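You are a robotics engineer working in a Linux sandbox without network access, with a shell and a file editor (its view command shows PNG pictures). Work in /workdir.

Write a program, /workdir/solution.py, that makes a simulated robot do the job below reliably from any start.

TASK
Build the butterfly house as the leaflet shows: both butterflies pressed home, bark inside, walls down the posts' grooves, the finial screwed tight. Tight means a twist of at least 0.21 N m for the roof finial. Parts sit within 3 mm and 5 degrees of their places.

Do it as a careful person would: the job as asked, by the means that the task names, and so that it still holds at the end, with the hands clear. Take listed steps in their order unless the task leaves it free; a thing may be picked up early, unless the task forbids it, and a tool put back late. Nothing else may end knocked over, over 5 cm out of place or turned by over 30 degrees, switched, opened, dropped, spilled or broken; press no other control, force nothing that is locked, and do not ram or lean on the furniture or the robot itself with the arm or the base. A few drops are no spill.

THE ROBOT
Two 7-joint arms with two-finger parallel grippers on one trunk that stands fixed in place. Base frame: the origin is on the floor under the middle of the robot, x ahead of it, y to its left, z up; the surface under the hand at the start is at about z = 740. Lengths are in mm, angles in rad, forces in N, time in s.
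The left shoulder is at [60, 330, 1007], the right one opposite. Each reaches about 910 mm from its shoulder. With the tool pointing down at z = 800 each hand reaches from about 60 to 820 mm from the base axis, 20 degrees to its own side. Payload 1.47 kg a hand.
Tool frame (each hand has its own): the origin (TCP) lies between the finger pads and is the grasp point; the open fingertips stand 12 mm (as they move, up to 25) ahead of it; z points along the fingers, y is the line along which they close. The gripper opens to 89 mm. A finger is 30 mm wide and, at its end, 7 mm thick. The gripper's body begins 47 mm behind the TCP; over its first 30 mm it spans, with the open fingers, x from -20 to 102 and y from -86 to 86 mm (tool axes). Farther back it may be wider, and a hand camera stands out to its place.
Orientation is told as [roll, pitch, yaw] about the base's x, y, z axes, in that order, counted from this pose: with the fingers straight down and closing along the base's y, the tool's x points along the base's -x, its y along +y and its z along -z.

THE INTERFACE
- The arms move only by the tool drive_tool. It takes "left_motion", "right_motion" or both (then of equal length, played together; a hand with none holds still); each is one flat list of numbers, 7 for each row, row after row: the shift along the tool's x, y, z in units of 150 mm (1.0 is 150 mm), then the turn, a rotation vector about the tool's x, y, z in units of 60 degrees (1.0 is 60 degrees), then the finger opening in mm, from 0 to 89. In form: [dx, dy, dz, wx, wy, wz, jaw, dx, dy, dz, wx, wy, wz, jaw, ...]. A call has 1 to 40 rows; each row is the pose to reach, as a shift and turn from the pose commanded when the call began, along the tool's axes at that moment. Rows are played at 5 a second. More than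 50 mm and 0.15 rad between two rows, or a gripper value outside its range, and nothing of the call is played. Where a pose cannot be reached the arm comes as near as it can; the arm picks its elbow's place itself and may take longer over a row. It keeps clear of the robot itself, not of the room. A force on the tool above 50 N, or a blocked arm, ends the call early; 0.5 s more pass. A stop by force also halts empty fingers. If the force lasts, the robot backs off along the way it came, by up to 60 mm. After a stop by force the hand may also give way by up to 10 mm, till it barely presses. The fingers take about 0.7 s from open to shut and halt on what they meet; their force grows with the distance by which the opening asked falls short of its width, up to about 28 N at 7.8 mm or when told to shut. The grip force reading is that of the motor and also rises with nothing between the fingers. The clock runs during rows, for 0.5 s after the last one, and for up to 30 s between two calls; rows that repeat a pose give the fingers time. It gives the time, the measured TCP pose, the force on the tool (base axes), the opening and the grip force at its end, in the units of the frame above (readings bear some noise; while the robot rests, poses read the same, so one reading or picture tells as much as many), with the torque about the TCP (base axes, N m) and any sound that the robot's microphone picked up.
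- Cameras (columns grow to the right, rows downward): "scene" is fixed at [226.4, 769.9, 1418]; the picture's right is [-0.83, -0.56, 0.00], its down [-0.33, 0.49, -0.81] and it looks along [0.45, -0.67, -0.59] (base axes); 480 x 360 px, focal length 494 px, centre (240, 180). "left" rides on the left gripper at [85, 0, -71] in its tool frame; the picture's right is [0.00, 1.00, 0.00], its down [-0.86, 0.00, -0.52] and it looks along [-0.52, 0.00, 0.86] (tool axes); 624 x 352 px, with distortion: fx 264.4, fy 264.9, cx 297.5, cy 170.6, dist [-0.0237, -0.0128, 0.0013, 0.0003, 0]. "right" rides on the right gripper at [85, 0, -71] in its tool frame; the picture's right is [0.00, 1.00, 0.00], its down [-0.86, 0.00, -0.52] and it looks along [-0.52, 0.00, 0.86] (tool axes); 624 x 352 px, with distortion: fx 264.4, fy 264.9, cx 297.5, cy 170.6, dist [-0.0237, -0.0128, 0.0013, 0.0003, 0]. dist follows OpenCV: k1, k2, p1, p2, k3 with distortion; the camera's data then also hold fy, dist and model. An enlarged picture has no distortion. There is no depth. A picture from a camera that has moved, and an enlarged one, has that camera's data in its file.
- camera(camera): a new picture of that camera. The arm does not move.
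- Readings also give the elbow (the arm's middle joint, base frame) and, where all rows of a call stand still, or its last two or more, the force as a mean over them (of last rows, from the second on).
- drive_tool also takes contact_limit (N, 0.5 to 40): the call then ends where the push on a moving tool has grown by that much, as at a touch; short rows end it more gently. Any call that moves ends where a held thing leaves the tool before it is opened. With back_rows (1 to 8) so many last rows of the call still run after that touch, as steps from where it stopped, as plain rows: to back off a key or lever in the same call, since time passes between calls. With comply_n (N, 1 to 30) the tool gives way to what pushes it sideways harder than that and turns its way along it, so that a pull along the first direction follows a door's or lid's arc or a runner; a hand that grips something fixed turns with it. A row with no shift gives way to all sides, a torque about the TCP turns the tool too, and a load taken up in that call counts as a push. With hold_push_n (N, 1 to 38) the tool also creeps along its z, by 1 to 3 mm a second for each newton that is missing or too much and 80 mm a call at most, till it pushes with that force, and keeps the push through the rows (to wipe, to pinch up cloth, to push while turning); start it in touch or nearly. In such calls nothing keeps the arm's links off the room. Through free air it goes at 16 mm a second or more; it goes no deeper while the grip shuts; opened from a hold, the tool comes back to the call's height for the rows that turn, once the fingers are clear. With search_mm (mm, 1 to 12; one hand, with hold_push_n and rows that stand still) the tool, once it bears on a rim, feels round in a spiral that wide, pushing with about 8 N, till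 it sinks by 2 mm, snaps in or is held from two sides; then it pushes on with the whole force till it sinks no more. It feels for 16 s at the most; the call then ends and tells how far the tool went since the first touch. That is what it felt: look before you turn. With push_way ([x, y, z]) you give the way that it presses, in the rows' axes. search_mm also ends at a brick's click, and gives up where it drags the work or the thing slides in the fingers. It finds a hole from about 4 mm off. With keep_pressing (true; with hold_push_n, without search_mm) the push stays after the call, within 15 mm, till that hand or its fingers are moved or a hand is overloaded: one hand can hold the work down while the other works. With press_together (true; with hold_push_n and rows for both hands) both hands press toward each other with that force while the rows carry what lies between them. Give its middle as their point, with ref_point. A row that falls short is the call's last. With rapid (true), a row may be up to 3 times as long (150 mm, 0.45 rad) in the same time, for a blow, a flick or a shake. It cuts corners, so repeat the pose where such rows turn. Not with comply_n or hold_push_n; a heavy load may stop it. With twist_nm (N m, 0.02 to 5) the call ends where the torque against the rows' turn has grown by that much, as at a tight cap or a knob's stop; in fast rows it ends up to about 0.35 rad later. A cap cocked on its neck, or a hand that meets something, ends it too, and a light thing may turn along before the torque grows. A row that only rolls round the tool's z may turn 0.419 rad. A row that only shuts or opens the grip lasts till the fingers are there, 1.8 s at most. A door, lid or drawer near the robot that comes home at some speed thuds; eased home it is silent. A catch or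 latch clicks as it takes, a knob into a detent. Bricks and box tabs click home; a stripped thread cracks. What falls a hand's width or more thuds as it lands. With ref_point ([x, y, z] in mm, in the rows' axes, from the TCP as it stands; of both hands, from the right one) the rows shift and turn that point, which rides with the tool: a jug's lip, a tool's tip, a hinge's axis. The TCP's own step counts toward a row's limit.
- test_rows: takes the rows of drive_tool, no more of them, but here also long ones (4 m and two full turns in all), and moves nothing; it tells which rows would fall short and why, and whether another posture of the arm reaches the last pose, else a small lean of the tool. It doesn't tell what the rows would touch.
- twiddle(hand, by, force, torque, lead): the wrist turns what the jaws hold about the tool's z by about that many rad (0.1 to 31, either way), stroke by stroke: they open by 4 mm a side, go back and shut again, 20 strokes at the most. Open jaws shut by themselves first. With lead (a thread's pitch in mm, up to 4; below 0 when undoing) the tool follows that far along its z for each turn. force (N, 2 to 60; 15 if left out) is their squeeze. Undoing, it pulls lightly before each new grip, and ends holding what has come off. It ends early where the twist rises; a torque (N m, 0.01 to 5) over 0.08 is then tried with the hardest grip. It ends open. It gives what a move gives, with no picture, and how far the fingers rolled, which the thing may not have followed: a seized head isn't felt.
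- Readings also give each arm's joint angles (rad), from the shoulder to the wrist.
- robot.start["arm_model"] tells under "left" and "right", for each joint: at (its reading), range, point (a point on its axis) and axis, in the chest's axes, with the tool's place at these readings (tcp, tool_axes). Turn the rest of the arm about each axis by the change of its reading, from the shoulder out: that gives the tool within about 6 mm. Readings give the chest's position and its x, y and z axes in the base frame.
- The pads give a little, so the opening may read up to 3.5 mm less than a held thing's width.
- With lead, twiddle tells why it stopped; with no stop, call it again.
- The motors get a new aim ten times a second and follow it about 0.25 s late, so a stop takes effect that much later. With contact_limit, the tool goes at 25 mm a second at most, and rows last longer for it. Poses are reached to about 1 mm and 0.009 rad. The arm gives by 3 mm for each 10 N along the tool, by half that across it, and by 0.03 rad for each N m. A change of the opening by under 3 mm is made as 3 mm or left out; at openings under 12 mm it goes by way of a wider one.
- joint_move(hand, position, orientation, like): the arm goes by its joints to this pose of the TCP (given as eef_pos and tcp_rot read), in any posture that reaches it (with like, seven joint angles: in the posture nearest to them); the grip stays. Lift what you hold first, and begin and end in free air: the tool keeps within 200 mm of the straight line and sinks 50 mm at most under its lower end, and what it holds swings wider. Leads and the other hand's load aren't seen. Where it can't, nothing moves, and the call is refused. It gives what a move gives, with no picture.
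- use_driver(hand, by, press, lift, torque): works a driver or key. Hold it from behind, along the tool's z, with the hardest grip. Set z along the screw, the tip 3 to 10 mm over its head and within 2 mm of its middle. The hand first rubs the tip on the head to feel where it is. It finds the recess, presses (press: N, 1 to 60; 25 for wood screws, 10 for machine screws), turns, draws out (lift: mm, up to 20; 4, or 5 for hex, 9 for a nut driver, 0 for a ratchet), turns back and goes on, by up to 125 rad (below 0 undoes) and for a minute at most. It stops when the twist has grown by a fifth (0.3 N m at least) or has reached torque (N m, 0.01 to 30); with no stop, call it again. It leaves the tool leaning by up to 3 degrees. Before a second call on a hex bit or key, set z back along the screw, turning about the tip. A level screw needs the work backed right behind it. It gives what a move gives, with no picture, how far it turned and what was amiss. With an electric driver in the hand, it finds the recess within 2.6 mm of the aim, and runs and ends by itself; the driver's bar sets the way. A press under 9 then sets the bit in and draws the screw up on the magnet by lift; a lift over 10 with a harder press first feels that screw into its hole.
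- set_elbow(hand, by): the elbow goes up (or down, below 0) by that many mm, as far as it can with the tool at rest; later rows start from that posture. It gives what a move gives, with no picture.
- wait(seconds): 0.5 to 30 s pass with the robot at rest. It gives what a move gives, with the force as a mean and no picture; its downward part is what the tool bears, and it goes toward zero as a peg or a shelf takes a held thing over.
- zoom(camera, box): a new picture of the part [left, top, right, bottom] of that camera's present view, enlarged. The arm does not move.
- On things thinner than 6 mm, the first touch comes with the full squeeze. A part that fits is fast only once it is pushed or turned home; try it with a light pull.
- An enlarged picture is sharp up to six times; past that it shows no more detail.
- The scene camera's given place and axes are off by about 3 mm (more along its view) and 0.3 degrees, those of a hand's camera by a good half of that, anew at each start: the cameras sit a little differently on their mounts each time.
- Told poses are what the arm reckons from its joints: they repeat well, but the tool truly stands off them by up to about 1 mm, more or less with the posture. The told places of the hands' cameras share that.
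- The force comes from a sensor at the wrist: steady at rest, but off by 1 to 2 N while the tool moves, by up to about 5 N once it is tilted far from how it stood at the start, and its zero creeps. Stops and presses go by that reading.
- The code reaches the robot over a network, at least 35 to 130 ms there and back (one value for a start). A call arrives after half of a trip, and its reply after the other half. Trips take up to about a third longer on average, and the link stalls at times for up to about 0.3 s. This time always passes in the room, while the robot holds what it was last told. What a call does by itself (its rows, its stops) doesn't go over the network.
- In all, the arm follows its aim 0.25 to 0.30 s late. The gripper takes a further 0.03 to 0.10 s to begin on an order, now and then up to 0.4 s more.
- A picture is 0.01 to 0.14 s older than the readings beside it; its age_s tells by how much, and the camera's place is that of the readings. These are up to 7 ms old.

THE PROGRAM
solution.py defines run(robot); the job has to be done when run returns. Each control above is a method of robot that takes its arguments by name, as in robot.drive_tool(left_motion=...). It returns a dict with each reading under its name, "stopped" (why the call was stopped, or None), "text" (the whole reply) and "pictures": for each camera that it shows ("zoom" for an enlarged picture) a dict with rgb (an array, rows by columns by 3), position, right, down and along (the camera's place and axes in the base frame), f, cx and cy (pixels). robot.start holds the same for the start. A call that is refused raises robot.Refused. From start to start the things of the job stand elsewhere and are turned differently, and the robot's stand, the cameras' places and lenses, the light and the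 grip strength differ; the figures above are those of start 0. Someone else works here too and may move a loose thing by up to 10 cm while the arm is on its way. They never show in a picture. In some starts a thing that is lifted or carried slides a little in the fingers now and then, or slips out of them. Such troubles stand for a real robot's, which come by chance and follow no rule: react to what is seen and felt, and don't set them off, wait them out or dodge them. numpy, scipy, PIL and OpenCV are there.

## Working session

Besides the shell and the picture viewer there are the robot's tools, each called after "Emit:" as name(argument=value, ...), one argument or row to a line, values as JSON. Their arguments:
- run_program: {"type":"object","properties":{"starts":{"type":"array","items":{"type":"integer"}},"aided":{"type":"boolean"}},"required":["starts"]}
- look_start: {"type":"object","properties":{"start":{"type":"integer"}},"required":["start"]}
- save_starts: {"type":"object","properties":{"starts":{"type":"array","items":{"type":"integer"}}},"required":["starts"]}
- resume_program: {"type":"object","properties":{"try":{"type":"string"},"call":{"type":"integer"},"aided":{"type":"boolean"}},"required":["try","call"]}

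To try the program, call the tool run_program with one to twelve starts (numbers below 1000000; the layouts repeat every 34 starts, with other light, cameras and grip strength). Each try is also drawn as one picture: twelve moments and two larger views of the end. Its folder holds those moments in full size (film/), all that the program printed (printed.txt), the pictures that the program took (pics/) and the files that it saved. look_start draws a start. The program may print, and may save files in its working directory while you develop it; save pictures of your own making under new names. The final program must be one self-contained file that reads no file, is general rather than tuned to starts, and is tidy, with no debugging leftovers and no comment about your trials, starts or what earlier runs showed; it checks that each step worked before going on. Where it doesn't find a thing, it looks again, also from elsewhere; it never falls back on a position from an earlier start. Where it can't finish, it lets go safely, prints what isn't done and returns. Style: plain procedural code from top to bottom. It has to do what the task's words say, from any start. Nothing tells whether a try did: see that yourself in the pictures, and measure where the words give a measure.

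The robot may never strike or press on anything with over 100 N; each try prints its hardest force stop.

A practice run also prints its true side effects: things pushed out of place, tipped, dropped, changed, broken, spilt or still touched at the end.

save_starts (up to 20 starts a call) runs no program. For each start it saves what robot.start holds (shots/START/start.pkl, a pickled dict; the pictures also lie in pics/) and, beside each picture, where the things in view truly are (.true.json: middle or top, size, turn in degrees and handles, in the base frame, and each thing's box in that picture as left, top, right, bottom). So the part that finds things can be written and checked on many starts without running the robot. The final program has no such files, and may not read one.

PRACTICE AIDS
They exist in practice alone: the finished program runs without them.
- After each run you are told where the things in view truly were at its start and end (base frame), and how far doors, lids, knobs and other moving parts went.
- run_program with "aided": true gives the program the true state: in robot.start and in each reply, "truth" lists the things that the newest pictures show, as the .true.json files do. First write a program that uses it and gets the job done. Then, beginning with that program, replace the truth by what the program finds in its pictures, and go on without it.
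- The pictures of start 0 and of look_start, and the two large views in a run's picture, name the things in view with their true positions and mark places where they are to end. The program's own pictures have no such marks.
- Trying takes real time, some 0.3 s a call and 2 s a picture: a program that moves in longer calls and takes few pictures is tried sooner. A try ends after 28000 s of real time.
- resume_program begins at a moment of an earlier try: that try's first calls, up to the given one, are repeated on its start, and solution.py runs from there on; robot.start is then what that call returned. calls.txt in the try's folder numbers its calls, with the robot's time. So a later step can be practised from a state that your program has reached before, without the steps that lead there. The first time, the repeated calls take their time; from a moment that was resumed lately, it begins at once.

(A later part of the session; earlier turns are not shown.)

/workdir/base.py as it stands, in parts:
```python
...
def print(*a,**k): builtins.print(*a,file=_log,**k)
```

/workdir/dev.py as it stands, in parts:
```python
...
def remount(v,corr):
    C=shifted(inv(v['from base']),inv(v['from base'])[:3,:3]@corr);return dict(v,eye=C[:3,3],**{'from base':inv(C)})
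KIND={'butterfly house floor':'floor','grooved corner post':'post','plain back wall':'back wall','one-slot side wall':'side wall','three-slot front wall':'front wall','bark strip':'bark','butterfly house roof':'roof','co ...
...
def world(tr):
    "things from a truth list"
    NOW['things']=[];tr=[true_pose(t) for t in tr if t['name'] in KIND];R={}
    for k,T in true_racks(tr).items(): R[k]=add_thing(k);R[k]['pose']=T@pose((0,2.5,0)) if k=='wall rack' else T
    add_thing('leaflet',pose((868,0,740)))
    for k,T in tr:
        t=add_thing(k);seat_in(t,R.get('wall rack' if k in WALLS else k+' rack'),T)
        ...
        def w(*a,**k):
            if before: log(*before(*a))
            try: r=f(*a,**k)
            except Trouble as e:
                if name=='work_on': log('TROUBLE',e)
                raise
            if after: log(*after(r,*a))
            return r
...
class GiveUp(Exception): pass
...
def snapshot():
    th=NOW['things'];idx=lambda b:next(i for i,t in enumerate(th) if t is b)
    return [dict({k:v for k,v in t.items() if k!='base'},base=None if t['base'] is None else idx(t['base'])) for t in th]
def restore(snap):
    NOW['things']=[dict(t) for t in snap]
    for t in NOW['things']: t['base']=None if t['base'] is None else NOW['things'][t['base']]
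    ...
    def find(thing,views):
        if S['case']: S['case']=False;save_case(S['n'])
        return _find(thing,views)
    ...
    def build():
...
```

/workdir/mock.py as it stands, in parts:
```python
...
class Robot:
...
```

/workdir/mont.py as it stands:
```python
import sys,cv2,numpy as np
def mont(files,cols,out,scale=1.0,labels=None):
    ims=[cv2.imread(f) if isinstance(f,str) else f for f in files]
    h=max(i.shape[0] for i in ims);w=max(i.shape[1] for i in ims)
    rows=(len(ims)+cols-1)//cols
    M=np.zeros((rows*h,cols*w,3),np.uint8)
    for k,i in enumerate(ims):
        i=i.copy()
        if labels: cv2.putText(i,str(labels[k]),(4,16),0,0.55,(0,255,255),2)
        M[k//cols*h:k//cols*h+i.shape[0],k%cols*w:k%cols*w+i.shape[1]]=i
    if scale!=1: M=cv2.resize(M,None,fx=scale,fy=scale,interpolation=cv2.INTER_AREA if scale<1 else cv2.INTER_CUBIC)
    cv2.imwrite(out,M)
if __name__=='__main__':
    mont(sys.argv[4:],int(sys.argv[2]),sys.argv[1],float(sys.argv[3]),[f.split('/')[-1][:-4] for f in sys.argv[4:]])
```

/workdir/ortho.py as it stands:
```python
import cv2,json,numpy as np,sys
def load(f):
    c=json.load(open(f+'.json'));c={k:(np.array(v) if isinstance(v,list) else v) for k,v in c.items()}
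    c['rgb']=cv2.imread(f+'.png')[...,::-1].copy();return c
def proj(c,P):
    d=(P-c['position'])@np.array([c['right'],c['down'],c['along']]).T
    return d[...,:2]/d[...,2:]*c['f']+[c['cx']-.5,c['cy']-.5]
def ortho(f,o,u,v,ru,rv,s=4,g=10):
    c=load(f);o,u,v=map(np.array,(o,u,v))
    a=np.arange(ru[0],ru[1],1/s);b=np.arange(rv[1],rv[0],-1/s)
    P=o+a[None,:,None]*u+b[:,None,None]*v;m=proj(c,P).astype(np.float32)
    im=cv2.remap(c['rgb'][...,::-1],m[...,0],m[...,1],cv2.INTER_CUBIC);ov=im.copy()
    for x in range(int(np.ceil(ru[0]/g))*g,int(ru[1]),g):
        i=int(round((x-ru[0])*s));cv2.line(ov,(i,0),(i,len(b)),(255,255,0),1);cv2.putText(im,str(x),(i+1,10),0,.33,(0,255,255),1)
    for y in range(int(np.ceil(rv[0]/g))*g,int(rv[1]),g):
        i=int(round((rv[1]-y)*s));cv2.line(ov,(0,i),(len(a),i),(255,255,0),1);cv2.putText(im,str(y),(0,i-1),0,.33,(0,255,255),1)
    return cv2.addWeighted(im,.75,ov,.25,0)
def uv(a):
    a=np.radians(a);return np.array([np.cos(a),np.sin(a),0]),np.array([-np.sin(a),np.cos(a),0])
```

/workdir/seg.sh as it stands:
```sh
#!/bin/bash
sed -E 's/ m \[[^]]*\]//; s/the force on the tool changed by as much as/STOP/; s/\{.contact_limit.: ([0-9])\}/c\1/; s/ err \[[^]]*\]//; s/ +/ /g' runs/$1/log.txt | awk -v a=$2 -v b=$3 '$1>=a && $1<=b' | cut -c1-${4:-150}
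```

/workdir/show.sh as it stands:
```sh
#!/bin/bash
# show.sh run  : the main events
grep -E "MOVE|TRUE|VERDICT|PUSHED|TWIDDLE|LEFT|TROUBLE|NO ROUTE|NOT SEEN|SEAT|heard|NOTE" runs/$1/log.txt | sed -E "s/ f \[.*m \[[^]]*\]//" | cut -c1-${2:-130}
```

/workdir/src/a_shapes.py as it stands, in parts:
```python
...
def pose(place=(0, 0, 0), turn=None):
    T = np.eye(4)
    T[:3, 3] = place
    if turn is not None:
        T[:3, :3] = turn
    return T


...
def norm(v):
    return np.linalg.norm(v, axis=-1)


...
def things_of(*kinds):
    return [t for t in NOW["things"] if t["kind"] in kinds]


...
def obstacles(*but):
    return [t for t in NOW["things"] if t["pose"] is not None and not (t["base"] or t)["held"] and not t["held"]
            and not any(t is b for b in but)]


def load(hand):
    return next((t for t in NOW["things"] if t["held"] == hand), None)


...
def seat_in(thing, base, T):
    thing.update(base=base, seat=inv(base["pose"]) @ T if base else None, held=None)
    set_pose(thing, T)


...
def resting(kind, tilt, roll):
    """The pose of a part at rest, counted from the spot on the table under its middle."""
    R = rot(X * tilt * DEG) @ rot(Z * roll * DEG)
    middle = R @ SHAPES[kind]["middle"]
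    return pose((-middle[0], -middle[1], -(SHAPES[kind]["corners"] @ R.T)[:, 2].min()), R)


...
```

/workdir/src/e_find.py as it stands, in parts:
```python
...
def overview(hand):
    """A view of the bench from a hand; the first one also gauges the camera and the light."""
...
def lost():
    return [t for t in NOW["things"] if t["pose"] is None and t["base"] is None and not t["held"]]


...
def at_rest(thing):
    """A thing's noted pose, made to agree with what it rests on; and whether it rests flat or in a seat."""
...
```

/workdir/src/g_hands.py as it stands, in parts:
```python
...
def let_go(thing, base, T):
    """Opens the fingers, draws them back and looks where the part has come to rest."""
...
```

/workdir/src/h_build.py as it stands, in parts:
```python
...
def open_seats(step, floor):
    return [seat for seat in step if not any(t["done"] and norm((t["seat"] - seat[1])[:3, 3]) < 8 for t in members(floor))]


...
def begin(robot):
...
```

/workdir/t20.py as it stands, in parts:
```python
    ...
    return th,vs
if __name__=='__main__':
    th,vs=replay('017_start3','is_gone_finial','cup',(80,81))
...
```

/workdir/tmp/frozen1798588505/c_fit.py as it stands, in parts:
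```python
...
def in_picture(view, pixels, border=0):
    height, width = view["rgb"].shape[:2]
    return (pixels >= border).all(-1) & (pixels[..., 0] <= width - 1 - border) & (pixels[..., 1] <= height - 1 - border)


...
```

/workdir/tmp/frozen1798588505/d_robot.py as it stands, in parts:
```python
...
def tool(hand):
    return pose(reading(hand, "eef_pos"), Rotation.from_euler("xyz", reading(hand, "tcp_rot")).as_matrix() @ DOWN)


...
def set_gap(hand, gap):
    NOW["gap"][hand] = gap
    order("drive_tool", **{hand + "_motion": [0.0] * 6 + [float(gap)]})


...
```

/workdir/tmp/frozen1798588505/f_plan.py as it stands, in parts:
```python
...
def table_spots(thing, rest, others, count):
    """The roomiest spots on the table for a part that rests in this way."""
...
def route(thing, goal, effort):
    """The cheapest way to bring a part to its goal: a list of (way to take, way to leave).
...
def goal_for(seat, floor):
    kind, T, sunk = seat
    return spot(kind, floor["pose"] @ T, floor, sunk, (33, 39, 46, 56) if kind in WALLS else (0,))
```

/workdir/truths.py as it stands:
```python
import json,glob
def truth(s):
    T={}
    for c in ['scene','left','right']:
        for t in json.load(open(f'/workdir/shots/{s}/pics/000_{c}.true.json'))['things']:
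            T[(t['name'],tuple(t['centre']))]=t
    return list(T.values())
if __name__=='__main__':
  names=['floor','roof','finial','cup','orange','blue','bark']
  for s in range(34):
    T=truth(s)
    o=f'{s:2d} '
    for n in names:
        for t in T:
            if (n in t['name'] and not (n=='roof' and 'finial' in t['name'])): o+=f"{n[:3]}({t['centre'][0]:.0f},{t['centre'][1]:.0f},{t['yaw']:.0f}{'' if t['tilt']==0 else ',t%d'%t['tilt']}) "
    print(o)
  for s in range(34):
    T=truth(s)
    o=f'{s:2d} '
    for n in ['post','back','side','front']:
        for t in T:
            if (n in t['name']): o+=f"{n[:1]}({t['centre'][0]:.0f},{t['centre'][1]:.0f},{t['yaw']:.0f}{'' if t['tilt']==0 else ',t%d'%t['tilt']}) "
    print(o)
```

View /workdir/tmp/a.png

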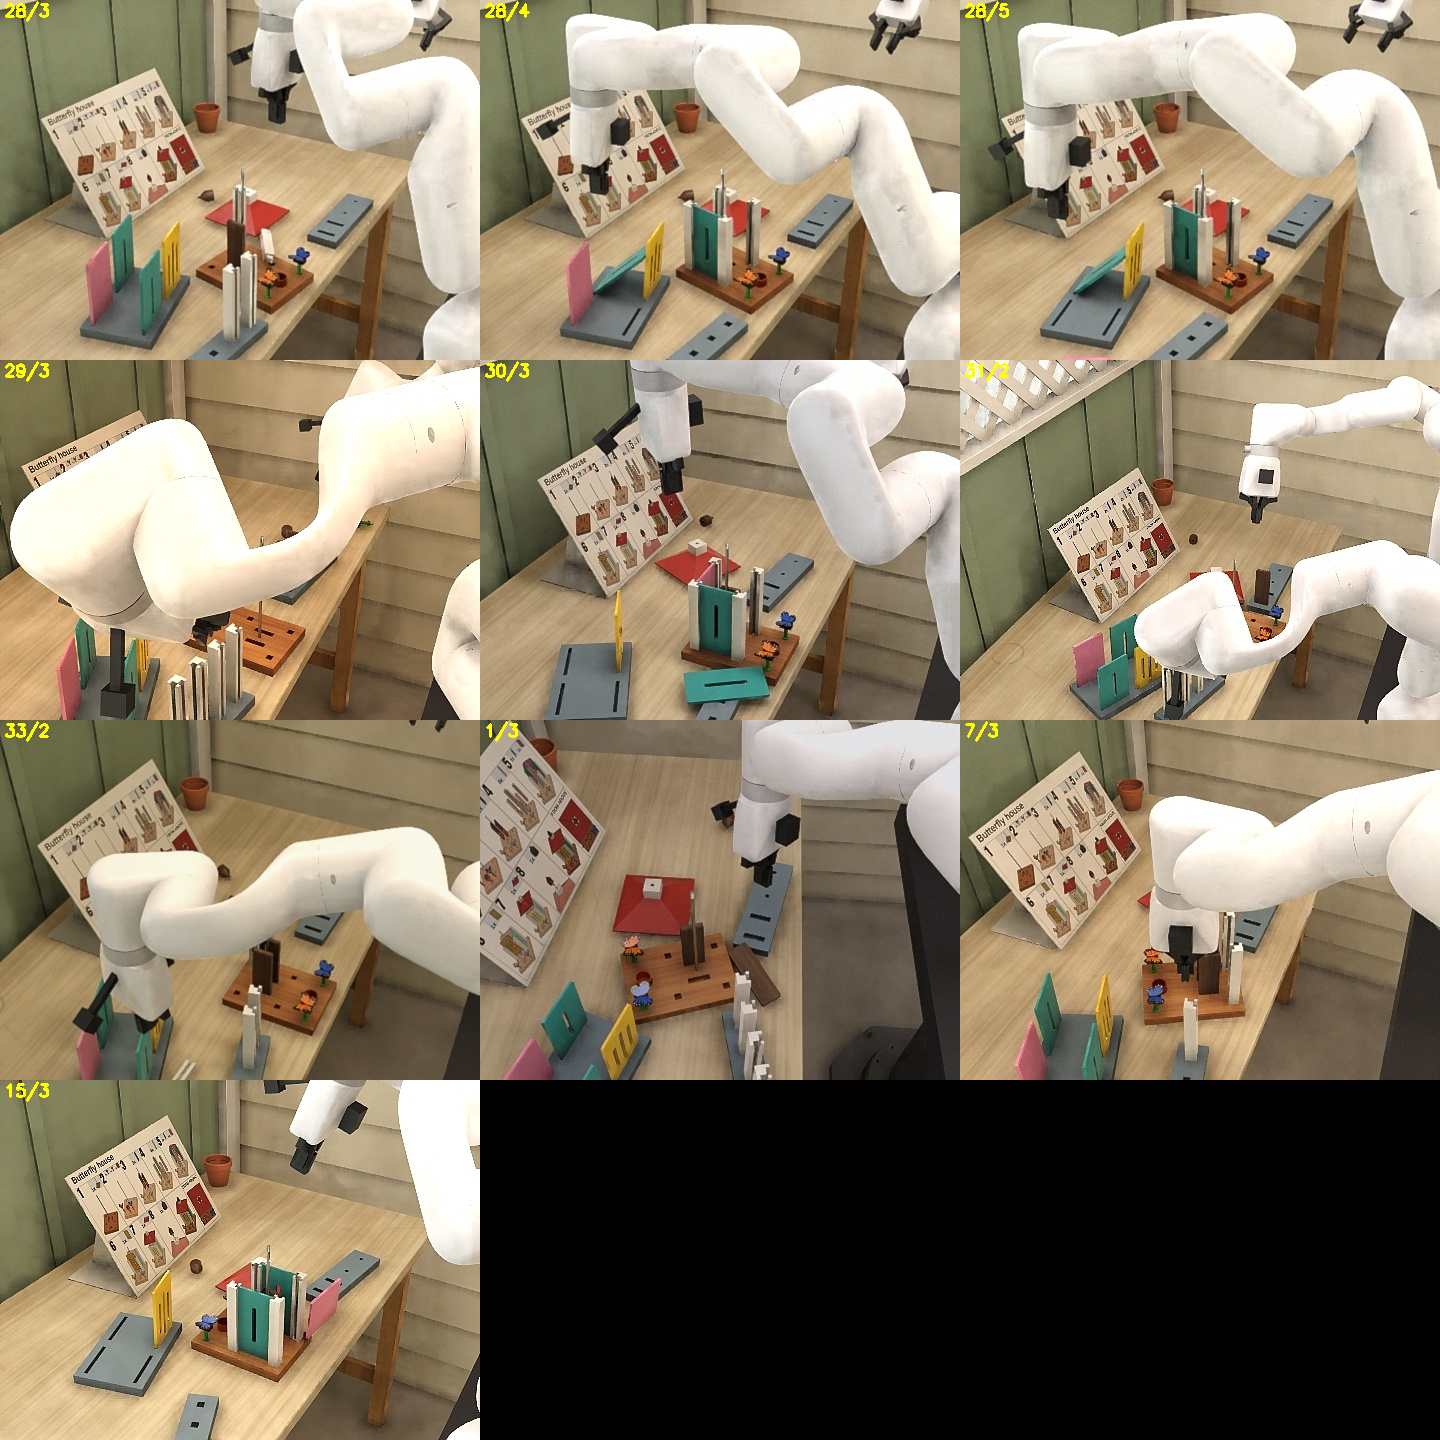

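```bash
cd /workdir && cat > cases.py <<'E'
"offline replay of saved drop cases: python cases.py [pattern]"
import dev as D,mock,pickle,glob,sys,time,numpy as np,cv2,os
class CaseRobot(mock.Robot):
    def __init__(s,f):
        s.c=c=pickle.load(open(f,'rb'));n=int(f.split('start')[1].split('/')[0]);super().__init__(n%34);s.r.update(c['read']);s.zooms=0
        for h in D.HANDS:
            for v in c['tiles'][h]: v['rgb']=cv2.imdecode(v['jpg'],1)
    def out(s,**k): return dict(s.r,**k)
    def zoom(s,camera,box):
        s.zooms+=1;vs=s.c['tiles'][camera];C=D.inv(vs[0]['from base']);pos=C[:3,3]-C[:3,:3]@s.c['now']['mount'][camera]
        pic=lambda rgb,f,cc:s.out(pictures=dict(zoom=dict(rgb=rgb,position=pos,right=C[:3,0],down=C[:3,1],along=C[:3,2],f=f,cx=cc[0],cy=cc[1])))
        if tuple(box)==(45,0,555,288): return pic(vs[0]['rgb'],vs[0]['f'],vs[0]['centre']+.5)
        c=(np.reshape(box,(2,2))-(297.5,170.6))/264.4;u=c.copy()
        for _ in range(8): r2=(u**2).sum(1,keepdims=True);u=c/(1-.0237*r2-.0128*r2**2)
        f=min(624/(u[1,0]-u[0,0]),350/(u[1,1]-u[0,1]));cc=np.array([312,175])-u.mean(0)*f
        xy=(np.stack(np.meshgrid(np.arange(624)+.5,np.arange(350)+.5),-1)-cc)/f;im=np.zeros((350,624,3),np.uint8)
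        for v in vs:
            px=xy*v['f']+v['centre'];ok=D.in_picture(v,px,1);src=v['rgb'] if v['f']<1.5*f else cv2.GaussianBlur(v['rgb'],(0,0),.4*v['f']/f)
            im[ok]=cv2.remap(src,px.astype(np.float32),None,cv2.INTER_CUBIC)[ok]
        return pic(im,f,cc)
def open_case(f):
    r=CaseRobot(f);D.begin(r);D.NOW['read'].update(r.c['read']);D.NOW.update(r.c['now']);D.restore(r.c['things']);return r
def true_of(r,thing):
    "the true entry that no other known thing accounts for"
    k=thing['kind'];m=D.SHAPES[k]['middle'];others=[D.at(t['pose'],m) for t in D.things_of(k) if t is not thing and t['pose'] is not None]
    c=[t for t in r.c['truth'] if D.KIND.get(t['name'])==k and all(D.norm(o-t['centre'])>12 for o in others)]
    return c[0] if c else None
FILES=lambda p:sorted(f for f in glob.glob('/workdir/runs/*/case_*.pkl') if any(q in f for q in p or ['']))
name=lambda f:f.split('runs/')[1].replace('_start','/').replace('/case','').replace('.pkl','')
if __name__=='__main__':
    _bf=D.best_fit;seen=[]
    def bf(fits):
        b=_bf(list(fits));seen.append(b);return b
    D.best_fit=bf
    for f in FILES(sys.argv[1:]):
        r=open_case(f);views=[D.overview(h) for h in D.HANDS]
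        for th in D.lost():
            if th['kind'] in D.SEATS: continue
            t0=time.time();seen.clear();tr=true_of(r,th);D.find(th,views,*([0] if D.find.__code__.co_argcount>2 else []));m=D.SHAPES[th['kind']]['middle']
            err=lambda T:D.norm(D.at(T,m)-tr['centre']) if tr else -1
            print(name(f),th['kind'],tr and (np.round(tr['centre']).astype(int).tolist(),tr['tilt']),'NOT FOUND' if th['pose'] is None else 'err %.1f tilt %.0f'%(err(th['pose']),np.degrees(np.arccos(th['pose'][2,2]))),' '.join('(m%.2f l%d e%.0f)'%(b['match'],b['length'],err(b['pose'])) for b in seen),'%.0fs'%(time.time()-t0),flush=True)
            if th['pose'] is not None: pickle.dump(th['pose'],open(f.replace('case_','found_%s_'%th['kind'].replace(' ','')),'wb'))
E
python cases.py; python -c "
import pickle;c=pickle.load(open('runs/026_start15/case_3.pkl','rb'));print([t for t in c['truth'] if 'back' in t['name']])"; python -c "import mujoco" ; python -c "import pybullet"
```

```text
026/1_1 cup ([571, -129, 754], 0) err 0.8 tilt 1 (m0.71 l1578 e1) 3s
026/1_2 bark ([592, -61, 803], 0) err 1.1 tilt 0 (m0.81 l4324 e1) 3s
026/1_3 bark ([492, 53, 755], 98) err 1.5 tilt 98 (m0.64 l2923 e10) (m0.78 l3228 e1) 4s
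026/15_1 orange butterfly ([554, -612, 752], 73) err 2.2 tilt 73 (m0.80 l1440 e2) 2s
026/15_2 post ([451, 181, 750], 90) err 0.6 tilt 90 (m0.88 l4291 e1) 5s
026/15_3 back wall ([469, -118, 791], 99) NOT FOUND (m0.26 l558 e110) (m0.51 l2590 e31) 4s
026/28_1 cup ([863, -42, 754], 0) err 1.6 tilt 0 (m0.81 l1728 e2) 3s
026/28_2 bark ([-185, -387, 8], 90) NOT FOUND (m0.30 l1827 e1035) (m0.26 l2466 e1048) 4s
026/28_3 post ([543, -58, 767], 101) err 3.1 tilt 102 (m0.97 l3257 e3) 5s
026/28_4 side wall ([682, 187, 811], 47) NOT FOUND (m0.58 l3322 e18) 3s
026/28_5 back wall ([566, 419, 743], 90) err 1.4 tilt 90 (m0.89 l1848 e1) 2s
026/29_1 floor ([591, 3, 862], 0) err 0.8 tilt 0 (m0.92 l4179 e1) 3s
026/29_2 orange butterfly ([681, -287, 752], 80) err 2.5 tilt 80 (m0.76 l1251 e2) 2s
026/29_3 blue butterfly ([441, -551, 752], 80) err 1.1 tilt 80 (m0.74 l1350 e1) 2s
026/30_1 cup ([514, -99, 754], 0) err 3.2 tilt 1 (m0.78 l1122 e3) 3s
026/30_2 blue butterfly ([427, -76, 752], 73) err 2.9 tilt 73 (m0.43 l2114 e2) (m0.75 l2220 e3) 5s
026/30_3 side wall ([494, 154, 763], 90) err 2.4 tilt 90 (m0.84 l2457 e2) 3s
026/31_1 blue butterfly ([454, -331, 752], 73) err 5.4 tilt 73 (m0.74 l1268 e5) 2s
026/31_2 bark ([614, -121, 758], 90) NOT FOUND (m0.48 l2682 e2) (m0.65 l1620 e8) (m0.22 l3885 e68) 5s
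026/33_1 bark ([459, -175, 759], 103) err 1.7 tilt 103 (m0.79 l3267 e2) 2s
026/33_2 post ([600, 418, 750], 90) err 1.5 tilt 90 (m0.95 l3526 e2) 4s
026/33_3 post ([600, 418, 750], 90) NOT FOUND (m0.38 l3827 e233) (m0.42 l3709 e244) (m0.15 l1468 e117) (m0.24 l3317 e631) 13s
026/7_1 blue butterfly ([674, 13, 752], 73) err 2.9 tilt 73 (m0.70 l2249 e3) 3s
026/7_2 bark ([586, -94, 802], 0) err 1.2 tilt 0 (m0.72 l4403 e1) 2s
026/7_3 post ([492, 266, 829], 0) NOT FOUND (m0.33 l4998 e117) (m0.57 l648 e10) (m0.21 l2774 e92) 9s
[{'name': 'plain back wall', 'centre': [469.0, -118.0, 791.0], 'size': [80.0, 6.0, 149.0], 'yaw': 90.0, 'tilt': 99, 'foot_top_z': [740.0, 843.0]}]Traceback (most recent call last):
  File "<string>", line 1, in <module>
    import pybullet
ModuleNotFoundError: No module named 'pybullet'
```

```bash
cd /workdir && python -c "import mujoco;print(mujoco.__version__)"; python - <<'E'
import pickle,cv2
from mont import mont
ims=[];lab=[]
for s,n in (('15',3),('28',4),('31',2),('33',3),('7',3)):
    c=pickle.load(open(f'runs/026_start{s}/case_{n}.pkl','rb'))
    for h in ('left','right'): ims.append(cv2.imdecode(c['tiles'][h][0]['jpg'],1)[...,::-1]);lab.append(f'{s}/{n}')
mont(ims,2,'tmp/a.png',1,lab)
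E
```

```text
3.10.0
```

View /workdir/tmp/a.png

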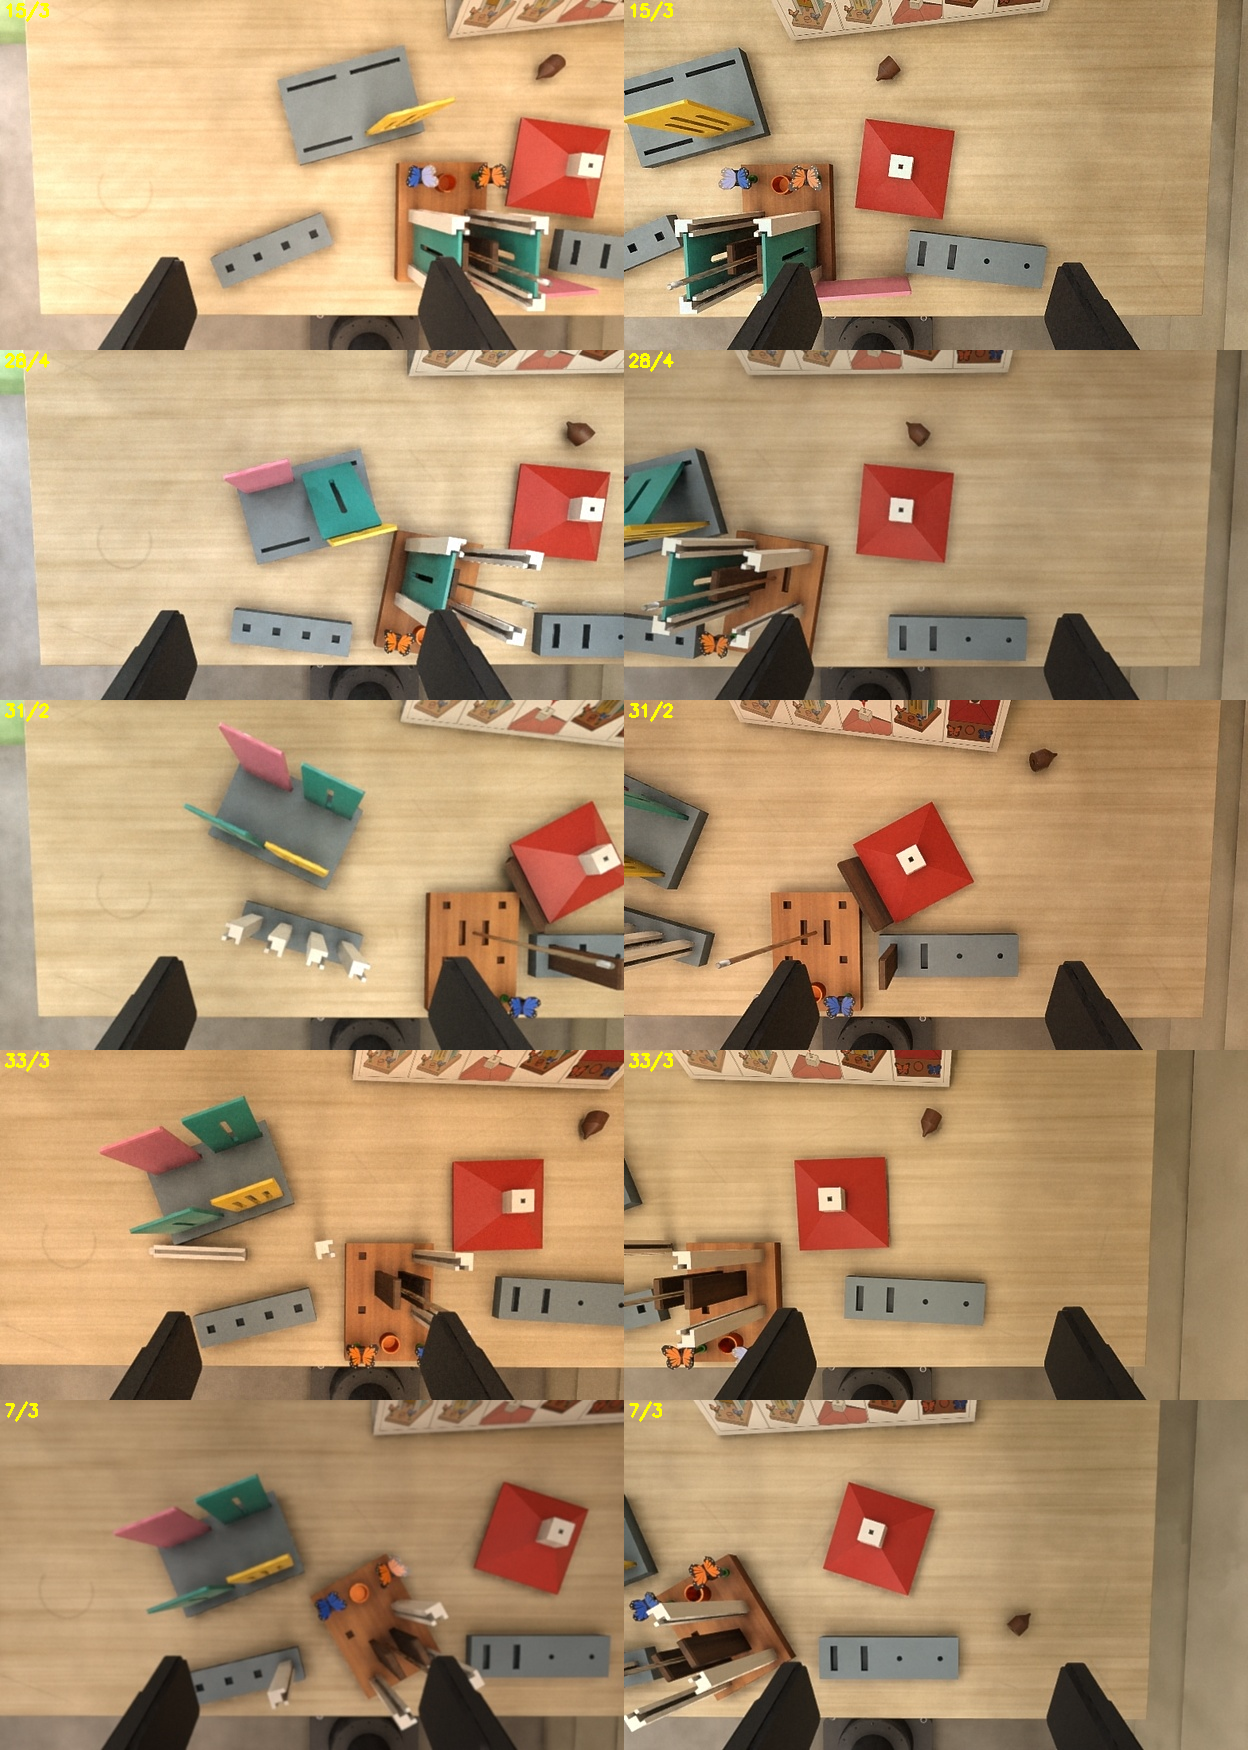

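```bash
cd /workdir && cat > record.py <<'E'
"smoke run that records every carry: python record.py N... -> tmp/carries N.pkl"
import dev,mock,os,sys,numpy as np,time,pickle
from truths import truth
dev.fit_edges=lambda m,T0,e,v,b,about=None,searches=1: dict(pose=T0,match=.9,errors=e,about=T0[:3,3],length=999)
dev.holds=lambda h,w: dev.NOW['gap'][h]==0
dev.look_for_lost=lambda:True
dev.screw_on=lambda t,f,h:(t.update(done=True),dev.let_go(t,f,h))
def pd(t):
    dev.set_gap(t['held'],89);p=next(dev.table_spots(t,dev.resting(t['kind'],*dev.RESTS.get(t['kind'],[(0,0)])[0]),dev.obstacles(t),1));dev.seat_in(t,None,p['poses'][0])
dev.put_down=pd
C=[];_carry,_play=dev.carry,dev.play
def carry(t,w):
    C.append(dict(things=dev.snapshot(),index=next(i for i,x in enumerate(dev.NOW['things']) if x is t),path=[dev.tool(w['hand'])@t['grip']],site=dev.NOW.get('site')));return _carry(t,w)
def play(h,poses,**o):
    if dev.load(h) and sys._getframe(1).f_code.co_name=='travel': C[-1]['path']+=[T@dev.load(h)['grip'] for T in poses]
    return _play(h,poses,**o)
dev.carry,dev.play=carry,play
os.chdir('/workdir/tmp')
for n in sys.argv[1:]:
    C.clear();dev.begin(mock.Robot(int(n)));dev.world(truth(int(n)));dev.build();pickle.dump(C,open(f'carries{n}.pkl','wb'));print(n,len(C),flush=True)
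E
export OMP_NUM_THREADS=1 OPENBLAS_NUM_THREADS=1
(python record.py 0 3 6 9 12 17 > tmp/rec_a.txt 2>&1 &) ; (python record.py 20 23 26 28 31 33 > tmp/rec_b.txt 2>&1 &)
for gl in egl osmesa; do MUJOCO_GL=$gl python -c "
import mujoco,time
m=mujoco.MjModel.from_xml_string('<mujoco><worldbody><light/><geom size=\"1\"/></worldbody></mujoco>');d=mujoco.MjData(m);r=mujoco.Renderer(m,350,624);mujoco.mj_forward(m,d);r.update_scene(d);t=time.time();print('$gl',r.render().mean(),time.time()-t)" 2>&1 | tail -1; done
```

```text
AttributeError: 'NoneType' object has no attribute 'eglQueryString'
AttributeError: 'NoneType' object has no attribute 'glGetError'
```

```bash
cd /workdir && cat > drops.py <<'E'
"drops of my own part models from recorded carries: -> tmp/drops.pkl"
import dev as D,mujoco,pickle,glob,numpy as np,sys
from scipy.spatial.transform import Rotation
rng=np.random.default_rng(1)
def drop(things,index,T,v):
    meshes=[];geoms=[];own=[]
    for i,t in enumerate(things):
        if t['pose'] is None or t['kind']=='leaflet' or t['base']==index: continue
        for j,s in enumerate(D.SHAPES[t['kind']]['solids']):
            P=s['points'] if i==index else D.at(t['pose'],s['points'])
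            meshes.append(f'<mesh name="m{i}_{j}" vertex="{" ".join("%.5f"%x for x in (P/1000).ravel())}"/>');(own if i==index else geoms).append(f'<geom type="mesh" mesh="m{i}_{j}"/>')
    q=Rotation.from_matrix(T[:3,:3]).as_quat()[[3,0,1,2]]
    m=mujoco.MjModel.from_xml_string(f'''<mujoco><option timestep="0.001" cone="elliptic"><flag multiccd="enable"/></option><default><geom friction="0.6 0.004 0.0004" condim="6" density="600" solref="0.005 1"/></default><asset>{"".join(meshes)}</asset><worldbody>
<geom type="box" pos="0.745 0 0.72" size="0.35 0.7 0.02"/><geom type="box" pos="0.96 -0.1 0.87" size="0.003 0.2 0.15" euler="0 30 0"/><geom type="plane" size="3 3 .1"/>{"".join(geoms)}
<body pos="{" ".join(map(str,T[:3,3]/1000))}" quat="{" ".join(map(str,q))}"><freejoint/>{"".join(own)}</body></worldbody></mujoco>''')
    d=mujoco.MjData(m);d.qvel[:3]=v;d.qvel[3:]=rng.normal(size=3)*0.8
    mujoco.mj_step(m,d,3500)
    return D.pose(d.qpos[:3]*1000,Rotation.from_quat(d.qpos[[4,5,6,3]]).as_matrix())
if __name__=='__main__':
    out=[]
    for f in sorted(glob.glob('tmp/carries*.pkl')):
        n=int(f[11:-4])
        for c in pickle.load(open(f,'rb')):
            kind=c['things'][c['index']]['kind'];p=c['path']
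            for _ in range(3 if kind=='roof' else 1):
                if len(p)<3 or kind=='floor': continue
                k=rng.integers(len(p)-1);v=(p[k+1]-p[k])[:3,3]/200*rng.uniform(.3,1)
                T=drop(c['things'],c['index'],p[k],v);out.append(dict(layout=n,things=c['things'],index=c['index'],kind=kind,pose=T,start=p[k],site=c['site']))
    pickle.dump(out,open('tmp/drops.pkl','wb'))
    for kind in dict.fromkeys(o['kind'] for o in out):
        o=[x for x in out if x['kind']==kind];m=D.SHAPES[kind]['middle'];z=np.array([D.at(x['pose'],m)[2] for x in o]);h=[D.at(x['start'],D.SHAPES[kind]['corners'])[:,2].min()-740 for x in o]
        print(kind,len(o),'off table',(z<700).sum(),'drop height %.0f'%np.mean(h),'tilts',sorted(int(np.degrees(np.arccos(x['pose'][2,2].clip(-1,1)))) for x in o)[::len(o)//14+1])
E
sleep 420; cat tmp/rec_a.txt tmp/rec_b.txt
```

```text
0 19
3 19
6 21
9 22
12 20
20 20
23 20
26 21
28 20
31 19
33 20
```

```bash
cd /workdir && ./seg.sh 026_start28 1411 1530 150 | grep -vE "is_gone|wait|travelled" | tail -42
```

```text
1480.4 #1440 drive c3 l at [744.6 60.9 761. ] gap 80.4 f [0.6, 0.1, 0.8] STOP 
1481.5 LEFT True [-0.6 -0.4 -0.7] None drop 0
1482.6 #1442 drive l at [744.6 60.9 761. ] gap 88.8 f [0.4, 0.5, 0.2] 
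1484.0 #1443 drive l at [744.3 82.5 817.2] gap 88.8 f [0.5, 0.4, 0.0] 
1485.2 FIT refit back wall m0.76 len2572 moved 1.1 mm 0.4 deg [744.1 -74.2 742.4 -0.2 0.2 -89.7] vs truth [ 0.4 1.3 -0.2]
1485.2 FIT refit back wall m0.76 len2572 moved 1.1 mm 0.4 deg [744.1 -74.2 742.4 -0.2 0.2 -89.7] vs truth [ 0.4 1.3 -0.2]
1485.2 SEAT [744.1 -74.2 742.4 -0.2 0.2 -89.7]
1485.2 MOVE back wall left 70 80 [744. -74. 742. -0. 0. -90.]
1489.2 #1447 joint r at [ 420.5 -489.6 1130.1] gap 88.8 f [0.4, 0.5, 1.6] 
1490.0 #1448 drive l at [744.4 82.3 817.3] gap 88.8 f [0.4, 0.5, 0.0] 
1490.9 #1449 drive l at [744.4 82.3 816.2] gap 88.8 f [0.3, 0.8, 0.5] 
1492.0 FIT refit back wall m0.77 len2565 moved 0.6 mm 0.0 deg [743.9 -73.9 742.6 -0.2 0.1 -89.7] vs truth [ 0.2 1.6 -0. ]
1492.0 FIT refit back wall m0.77 len2565 moved 0.6 mm 0.0 deg [743.9 -73.9 742.6 -0.2 0.1 -89.7] vs truth [ 0.2 1.6 -0. ]
1493.5 #1453 drive l at [745. 81.4 816.9] gap 88.8 f [0.5, 0.6, 0.3] 
1497.7 #1455 drive c5 l at [743.9 61. 759.7] gap 88.8 f [0.3, 0.7, 0.3] 
1499.3 #1456 drive l at [744. 61.1 760.1] gap 80.4 f [0.4, 0.7, 0.2] 
1500.8 #1457 drive l at [744.2 60.7 805.8] gap 80.4 f [0.5, 0.6, -0.3] 
1500.8 took
1502.0 #1458 drive {'contact_limit': 10} l at [744.8 61.1 795.2] gap 80.4 f [0.5, 0.3, 0.1] 
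1503.2 FIT refit_held back wall m0.79 len1567 moved 1.2 mm 0.2 deg [745.9 -75. 778.7 0.4 0.2 -90.6] vs truth [ 0.4 0.5 -0. ]
1503.2 FIT refit_held back wall m0.79 len1567 moved 1.2 mm 0.2 deg [745.9 -75. 778.7 0.4 0.2 -90.6] vs truth [ 0.4 0.5 -0. ]
1503.2 FIT refit_held back wall m0.79 len1567 moved 8.8 mm 0.2 deg [745.8 -75. 778.7 0.4 0.2 -90.6] vs truth [ 0.4 0.5 -0.1]
1503.2 FIT refit_held back wall m0.79 len1563 moved 17.8 mm 0.2 deg [745.7 -74.9 778.8 0.3 -0. -90.6] vs truth [ 0.3 0.6 -0.1]
1505.5 #1461 drive c6 l at [744.4 61.6 770.3] gap 80.4 f [0.2, 0.3, -0.2] 
1509.0 #1463 drive c3 l at [745. 61.8 760.4] gap 80.4 f [0.5, 0.4, 0.6] STOP 
1510.1 LEFT True [ 0.1 0.2 -0.3] None drop 0
1511.2 #1465 drive l at [745.1 61.9 760.5] gap 88.8 f [0.2, 0.5, 0.2] 
1512.6 #1466 drive l at [744.7 81.6 816.5] gap 88.8 f [0.7, 0.4, 0.2] 
1513.8 FIT refit back wall m0.79 len2570 moved 1.1 mm 0.3 deg [744.4 -73.8 742.5 -0.1 0.1 -89.8] vs truth [-0.5 0.7 -0.2]
1513.8 FIT refit back wall m0.79 len2570 moved 1.1 mm 0.3 deg [744.4 -73.8 742.5 -0.1 0.1 -89.8] vs truth [-0.5 0.7 -0.2]
1513.8 SEAT [744.4 -73.8 742.5 -0.1 0.1 -89.8]
1513.8 MOVE back wall left 70 80 [744. -74. 743. -0. 0. -90.]
1517.4 #1470 drive l at [744.8 81.5 816.4] gap 88.8 f [0.5, 0.5, 0.5] 
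1518.3 #1471 drive l at [744.8 81.5 816.4] gap 88.8 f [0.6, 0.3, 0.2] 
1519.4 FIT refit back wall m0.76 len2557 moved 0.6 mm 0.1 deg [744.4 -73.7 742.5 -0.1 0.2 -89.8] vs truth [-0.5 0.8 -0.2]
1519.4 FIT refit back wall m0.76 len2557 moved 0.6 mm 0.1 deg [744.4 -73.7 742.5 -0.1 0.2 -89.8] vs truth [-0.5 0.8 -0.2]
1520.9 #1475 drive l at [744.8 81.5 816.4] gap 88.8 f [0.7, 0.3, 0.3] 
1525.1 #1477 drive c5 l at [744.5 61.9 761.1] gap 88.8 f [0.5, 0.5, 0.6] 
1526.9 #1478 drive l at [744.4 61.8 760.6] gap 80.4 f [0.6, 0.5, 0.2] 
1528.4 #1479 drive l at [744.4 61.9 805.1] gap 80.4 f [0.5, 0.2, -0.7] 
1528.4 took
1529.5 #1480 drive {'contact_limit': 10} l at [743.9 61.4 795. ] gap 80.4 f [0.4, 0.2, 0.0] 
```

```bash
cd /workdir && ./show.sh 026_start28 110 | awk '$1>1520' | head -30; ./seg.sh 026_start28 1690 1730 130 | grep -E "#" | head; python drops.py
```

```text
1537.6 LEFT True [-0.5 -0.3  0.2] None drop 0
1541.3 SEAT [744.9 -74.2 742.5   0.    0.1 -89.8]
1541.3 MOVE back wall left 70 80 [745. -74. 743.   0.   0. -90.]
1564.4 LEFT True [0.1 0.4 0.4] None drop 0
1568.1 SEAT [744.5 -73.5 742.4  -0.3   0.2 -89.7]
1568.1 MOVE back wall left 70 80 [744. -74. 742.  -0.   0. -90.]
1591.6 LEFT True [-0.4 -0.1  0.4] None drop 0
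1595.2 SEAT [744.6 -73.6 742.3  -0.1   0.2 -89.7]
1595.2 MOVE back wall left 70 80 [745. -74. 742.  -0.   0. -90.]
1618.8 LEFT True [-0.7  0.1  0.5] None drop 0
1622.4 SEAT [744.6 -73.9 742.6  -0.1   0.1 -89.7]
1622.4 MOVE back wall right 50 80 [745. -74. 743.  -0.   0. -90.]
1651.8 TROUBLE the fingers did not get hold of the back wall
1662.7 NOTE lost back wall
1662.7 NOTE found back wall [837.  77. 744.  -2.  -0.  90.] None vs truth 2.0 mm 0.5 deg
1662.7 TROUBLE no part can be brought to its seat
1662.7 NOTE rehearse [ 558.   25. -100.] 2.0 []
1662.7 NOTE rehearse [550.  10. -90.] 2.0 ['floor']
1662.7 NOTE no way left [ 558.   24. 1009.   50.   -0. -180.] [ 530.   10. 1000. -120.    0. -180.]
1662.7 NOTE rehearse [530.  10.  90.] 2.0 ['floor']
1662.7 NOTE rehearse [570.  10.  90.] 2.0 ['floor']
1662.7 NOTE rehearse [510. -20. 100.] 2.0 ['floor']
1662.7 NOTE rehearse [530.  55.  60.] 3.0 ['floor']
1662.7 NOTE rehearse [490.  10.  90.] 2.0 ['floor']
1662.7 NOTE rehearse [590.  -5. -90.] 2.0 ['floor']
1662.7 NOTE rehearse [560.  25. -50.] 3.0 ['floor']
1662.7 NOTE rehearse [530. -20. 130.] 2.0 ['floor']
1662.7 NOTE rehearse [550. -20. 100.] 2.0 ['floor']
1662.7 NOTE rehearse [530.  55.  30.] 3.0 ['floor']
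1662.7 NOTE rehearse [ 540.   -5. -150.] 2.0 ['floor']
cup 12 off table 0 drop height 112 tilts [0, 0, 0, 0, 0, 89, 89, 89, 89, 89, 90, 179]
orange butterfly 22 off table 0 drop height 117 tilts [51, 71, 72, 72, 73, 73, 75, 75, 75, 90, 98]
blue butterfly 23 off table 0 drop height 113 tilts [71, 72, 76, 76, 77, 77, 77, 77, 78, 99, 176, 176]
bark 25 off table 0 drop height 95 tilts [0, 0, 72, 79, 82, 89, 89, 89, 90, 90, 90, 90, 101]
post 44 off table 2 drop height 103 tilts [0, 83, 89, 89, 89, 89, 90, 90, 90, 97, 99]
side wall 23 off table 1 drop height 181 tilts [0, 27, 54, 81, 89, 89, 89, 89, 90, 90, 97, 119]
back wall 12 off table 0 drop height 178 tilts [89, 90, 90, 90, 90, 94, 94, 99, 100, 102, 103, 104]
front wall 11 off table 1 drop height 212 tilts [6, 56, 79, 88, 89, 89, 90, 90, 90, 90, 92]
roof 33 off table 9 drop height 238 tilts [0, 0, 0, 0, 0, 0, 0, 8, 120, 134, 134]
finial 29 off table 1 drop height 135 tilts [0, 0, 0, 62, 90, 90, 90, 90, 90, 121]
```

```bash
cd /workdir && cat > rescue.py <<'E'
"planner on the simulated drops: python rescue.py PART OF [kinds]"
import dev as D,mock,pickle,sys,time,numpy as np
drops=pickle.load(open('/workdir/tmp/drops.pkl','rb'))
def setup(o):
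    D.begin(mock.Robot(o['layout']));D.restore(o['things']);th=D.NOW['things'][o['index']];th.update(held=None,base=None,pose=o['pose']);D.NOW['site']=o['site']
    fl=D.things_of('floor')[0];seats=next(s for step in D.STEPS for s in [D.open_seats(step,fl)] if any(x[0]==th['kind'] for x in s))
    return th,fl,[s for s in seats if s[0]==th['kind']]
def describe(o):
    m=D.at(o['pose'],D.SHAPES[o['kind']]['middle']);return '%s %s tilt %.0f'%(o['kind'],m.round().astype(int).tolist(),np.degrees(np.arccos(o['pose'][2,2].clip(-1,1))))
if __name__=='__main__':
    part,of=int(sys.argv[1]),int(sys.argv[2])
    for i,o in enumerate(drops):
        if i%of!=part or D.at(o['pose'],D.SHAPES[o['kind']]['middle'])[2]<700 or o['site'] is None or not any(k in o['kind'] for k in sys.argv[3:] or ['']): continue
        th,fl,seats=setup(o);t0=time.time();res='NONE';th['pose']=D.at_rest(th)[0]
        for effort in range(3):
            r=next(filter(None,(D.route(th,D.goal_for(s,fl),effort) for s in seats)),None)
            if r: res='effort%d '%effort+' '.join('%s%d'%(p['hand'][0],p['grasp']['lean']) for p,d in r);break
        print(i,describe(o),'|',res,'%.0fs'%(time.time()-t0),flush=True)
E
export OMP_NUM_THREADS=1 OPENBLAS_NUM_THREADS=1; python rescue.py 0 2 > tmp/ra.txt 2>&1 & python rescue.py 1 2 > tmp/rb.txt 2>&1; wait
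cat > tally.sh <<'E'
cat tmp/ra.txt tmp/rb.txt | awk -F'|' '{split($1,a," ");k=a[2]; if(a[3]=="wall"||a[3]=="butterfly")k=a[3]; split($2,b," "); c[k" "b[1]]++} END{for(x in c)print x,c[x]}' | sort | tr '\n' ';'
E
bash tally.sh; echo; grep -hE "NONE" tmp/r[ab].txt | sort -k2,3 | cut -c1-70 | column -c 200
```

```text
bark NONE 8;bark effort0 7;bark effort1 9;bark effort2 1;butterfly NONE 17;butterfly effort1 22;butterfly effort2 2;cup NONE 2;cup effort0 5;cup effort1 4;cup effort2 1;finial NONE 3;finial effort0 8;finial effort1 10;finial effort2 7;post NONE 12;post effort0 8;post effort1 22;roof NONE 7;roof effort0 17;wall NONE 13;wall effort0 11;wall effort1 10;wall effort2 10;bash: column: command not found
```

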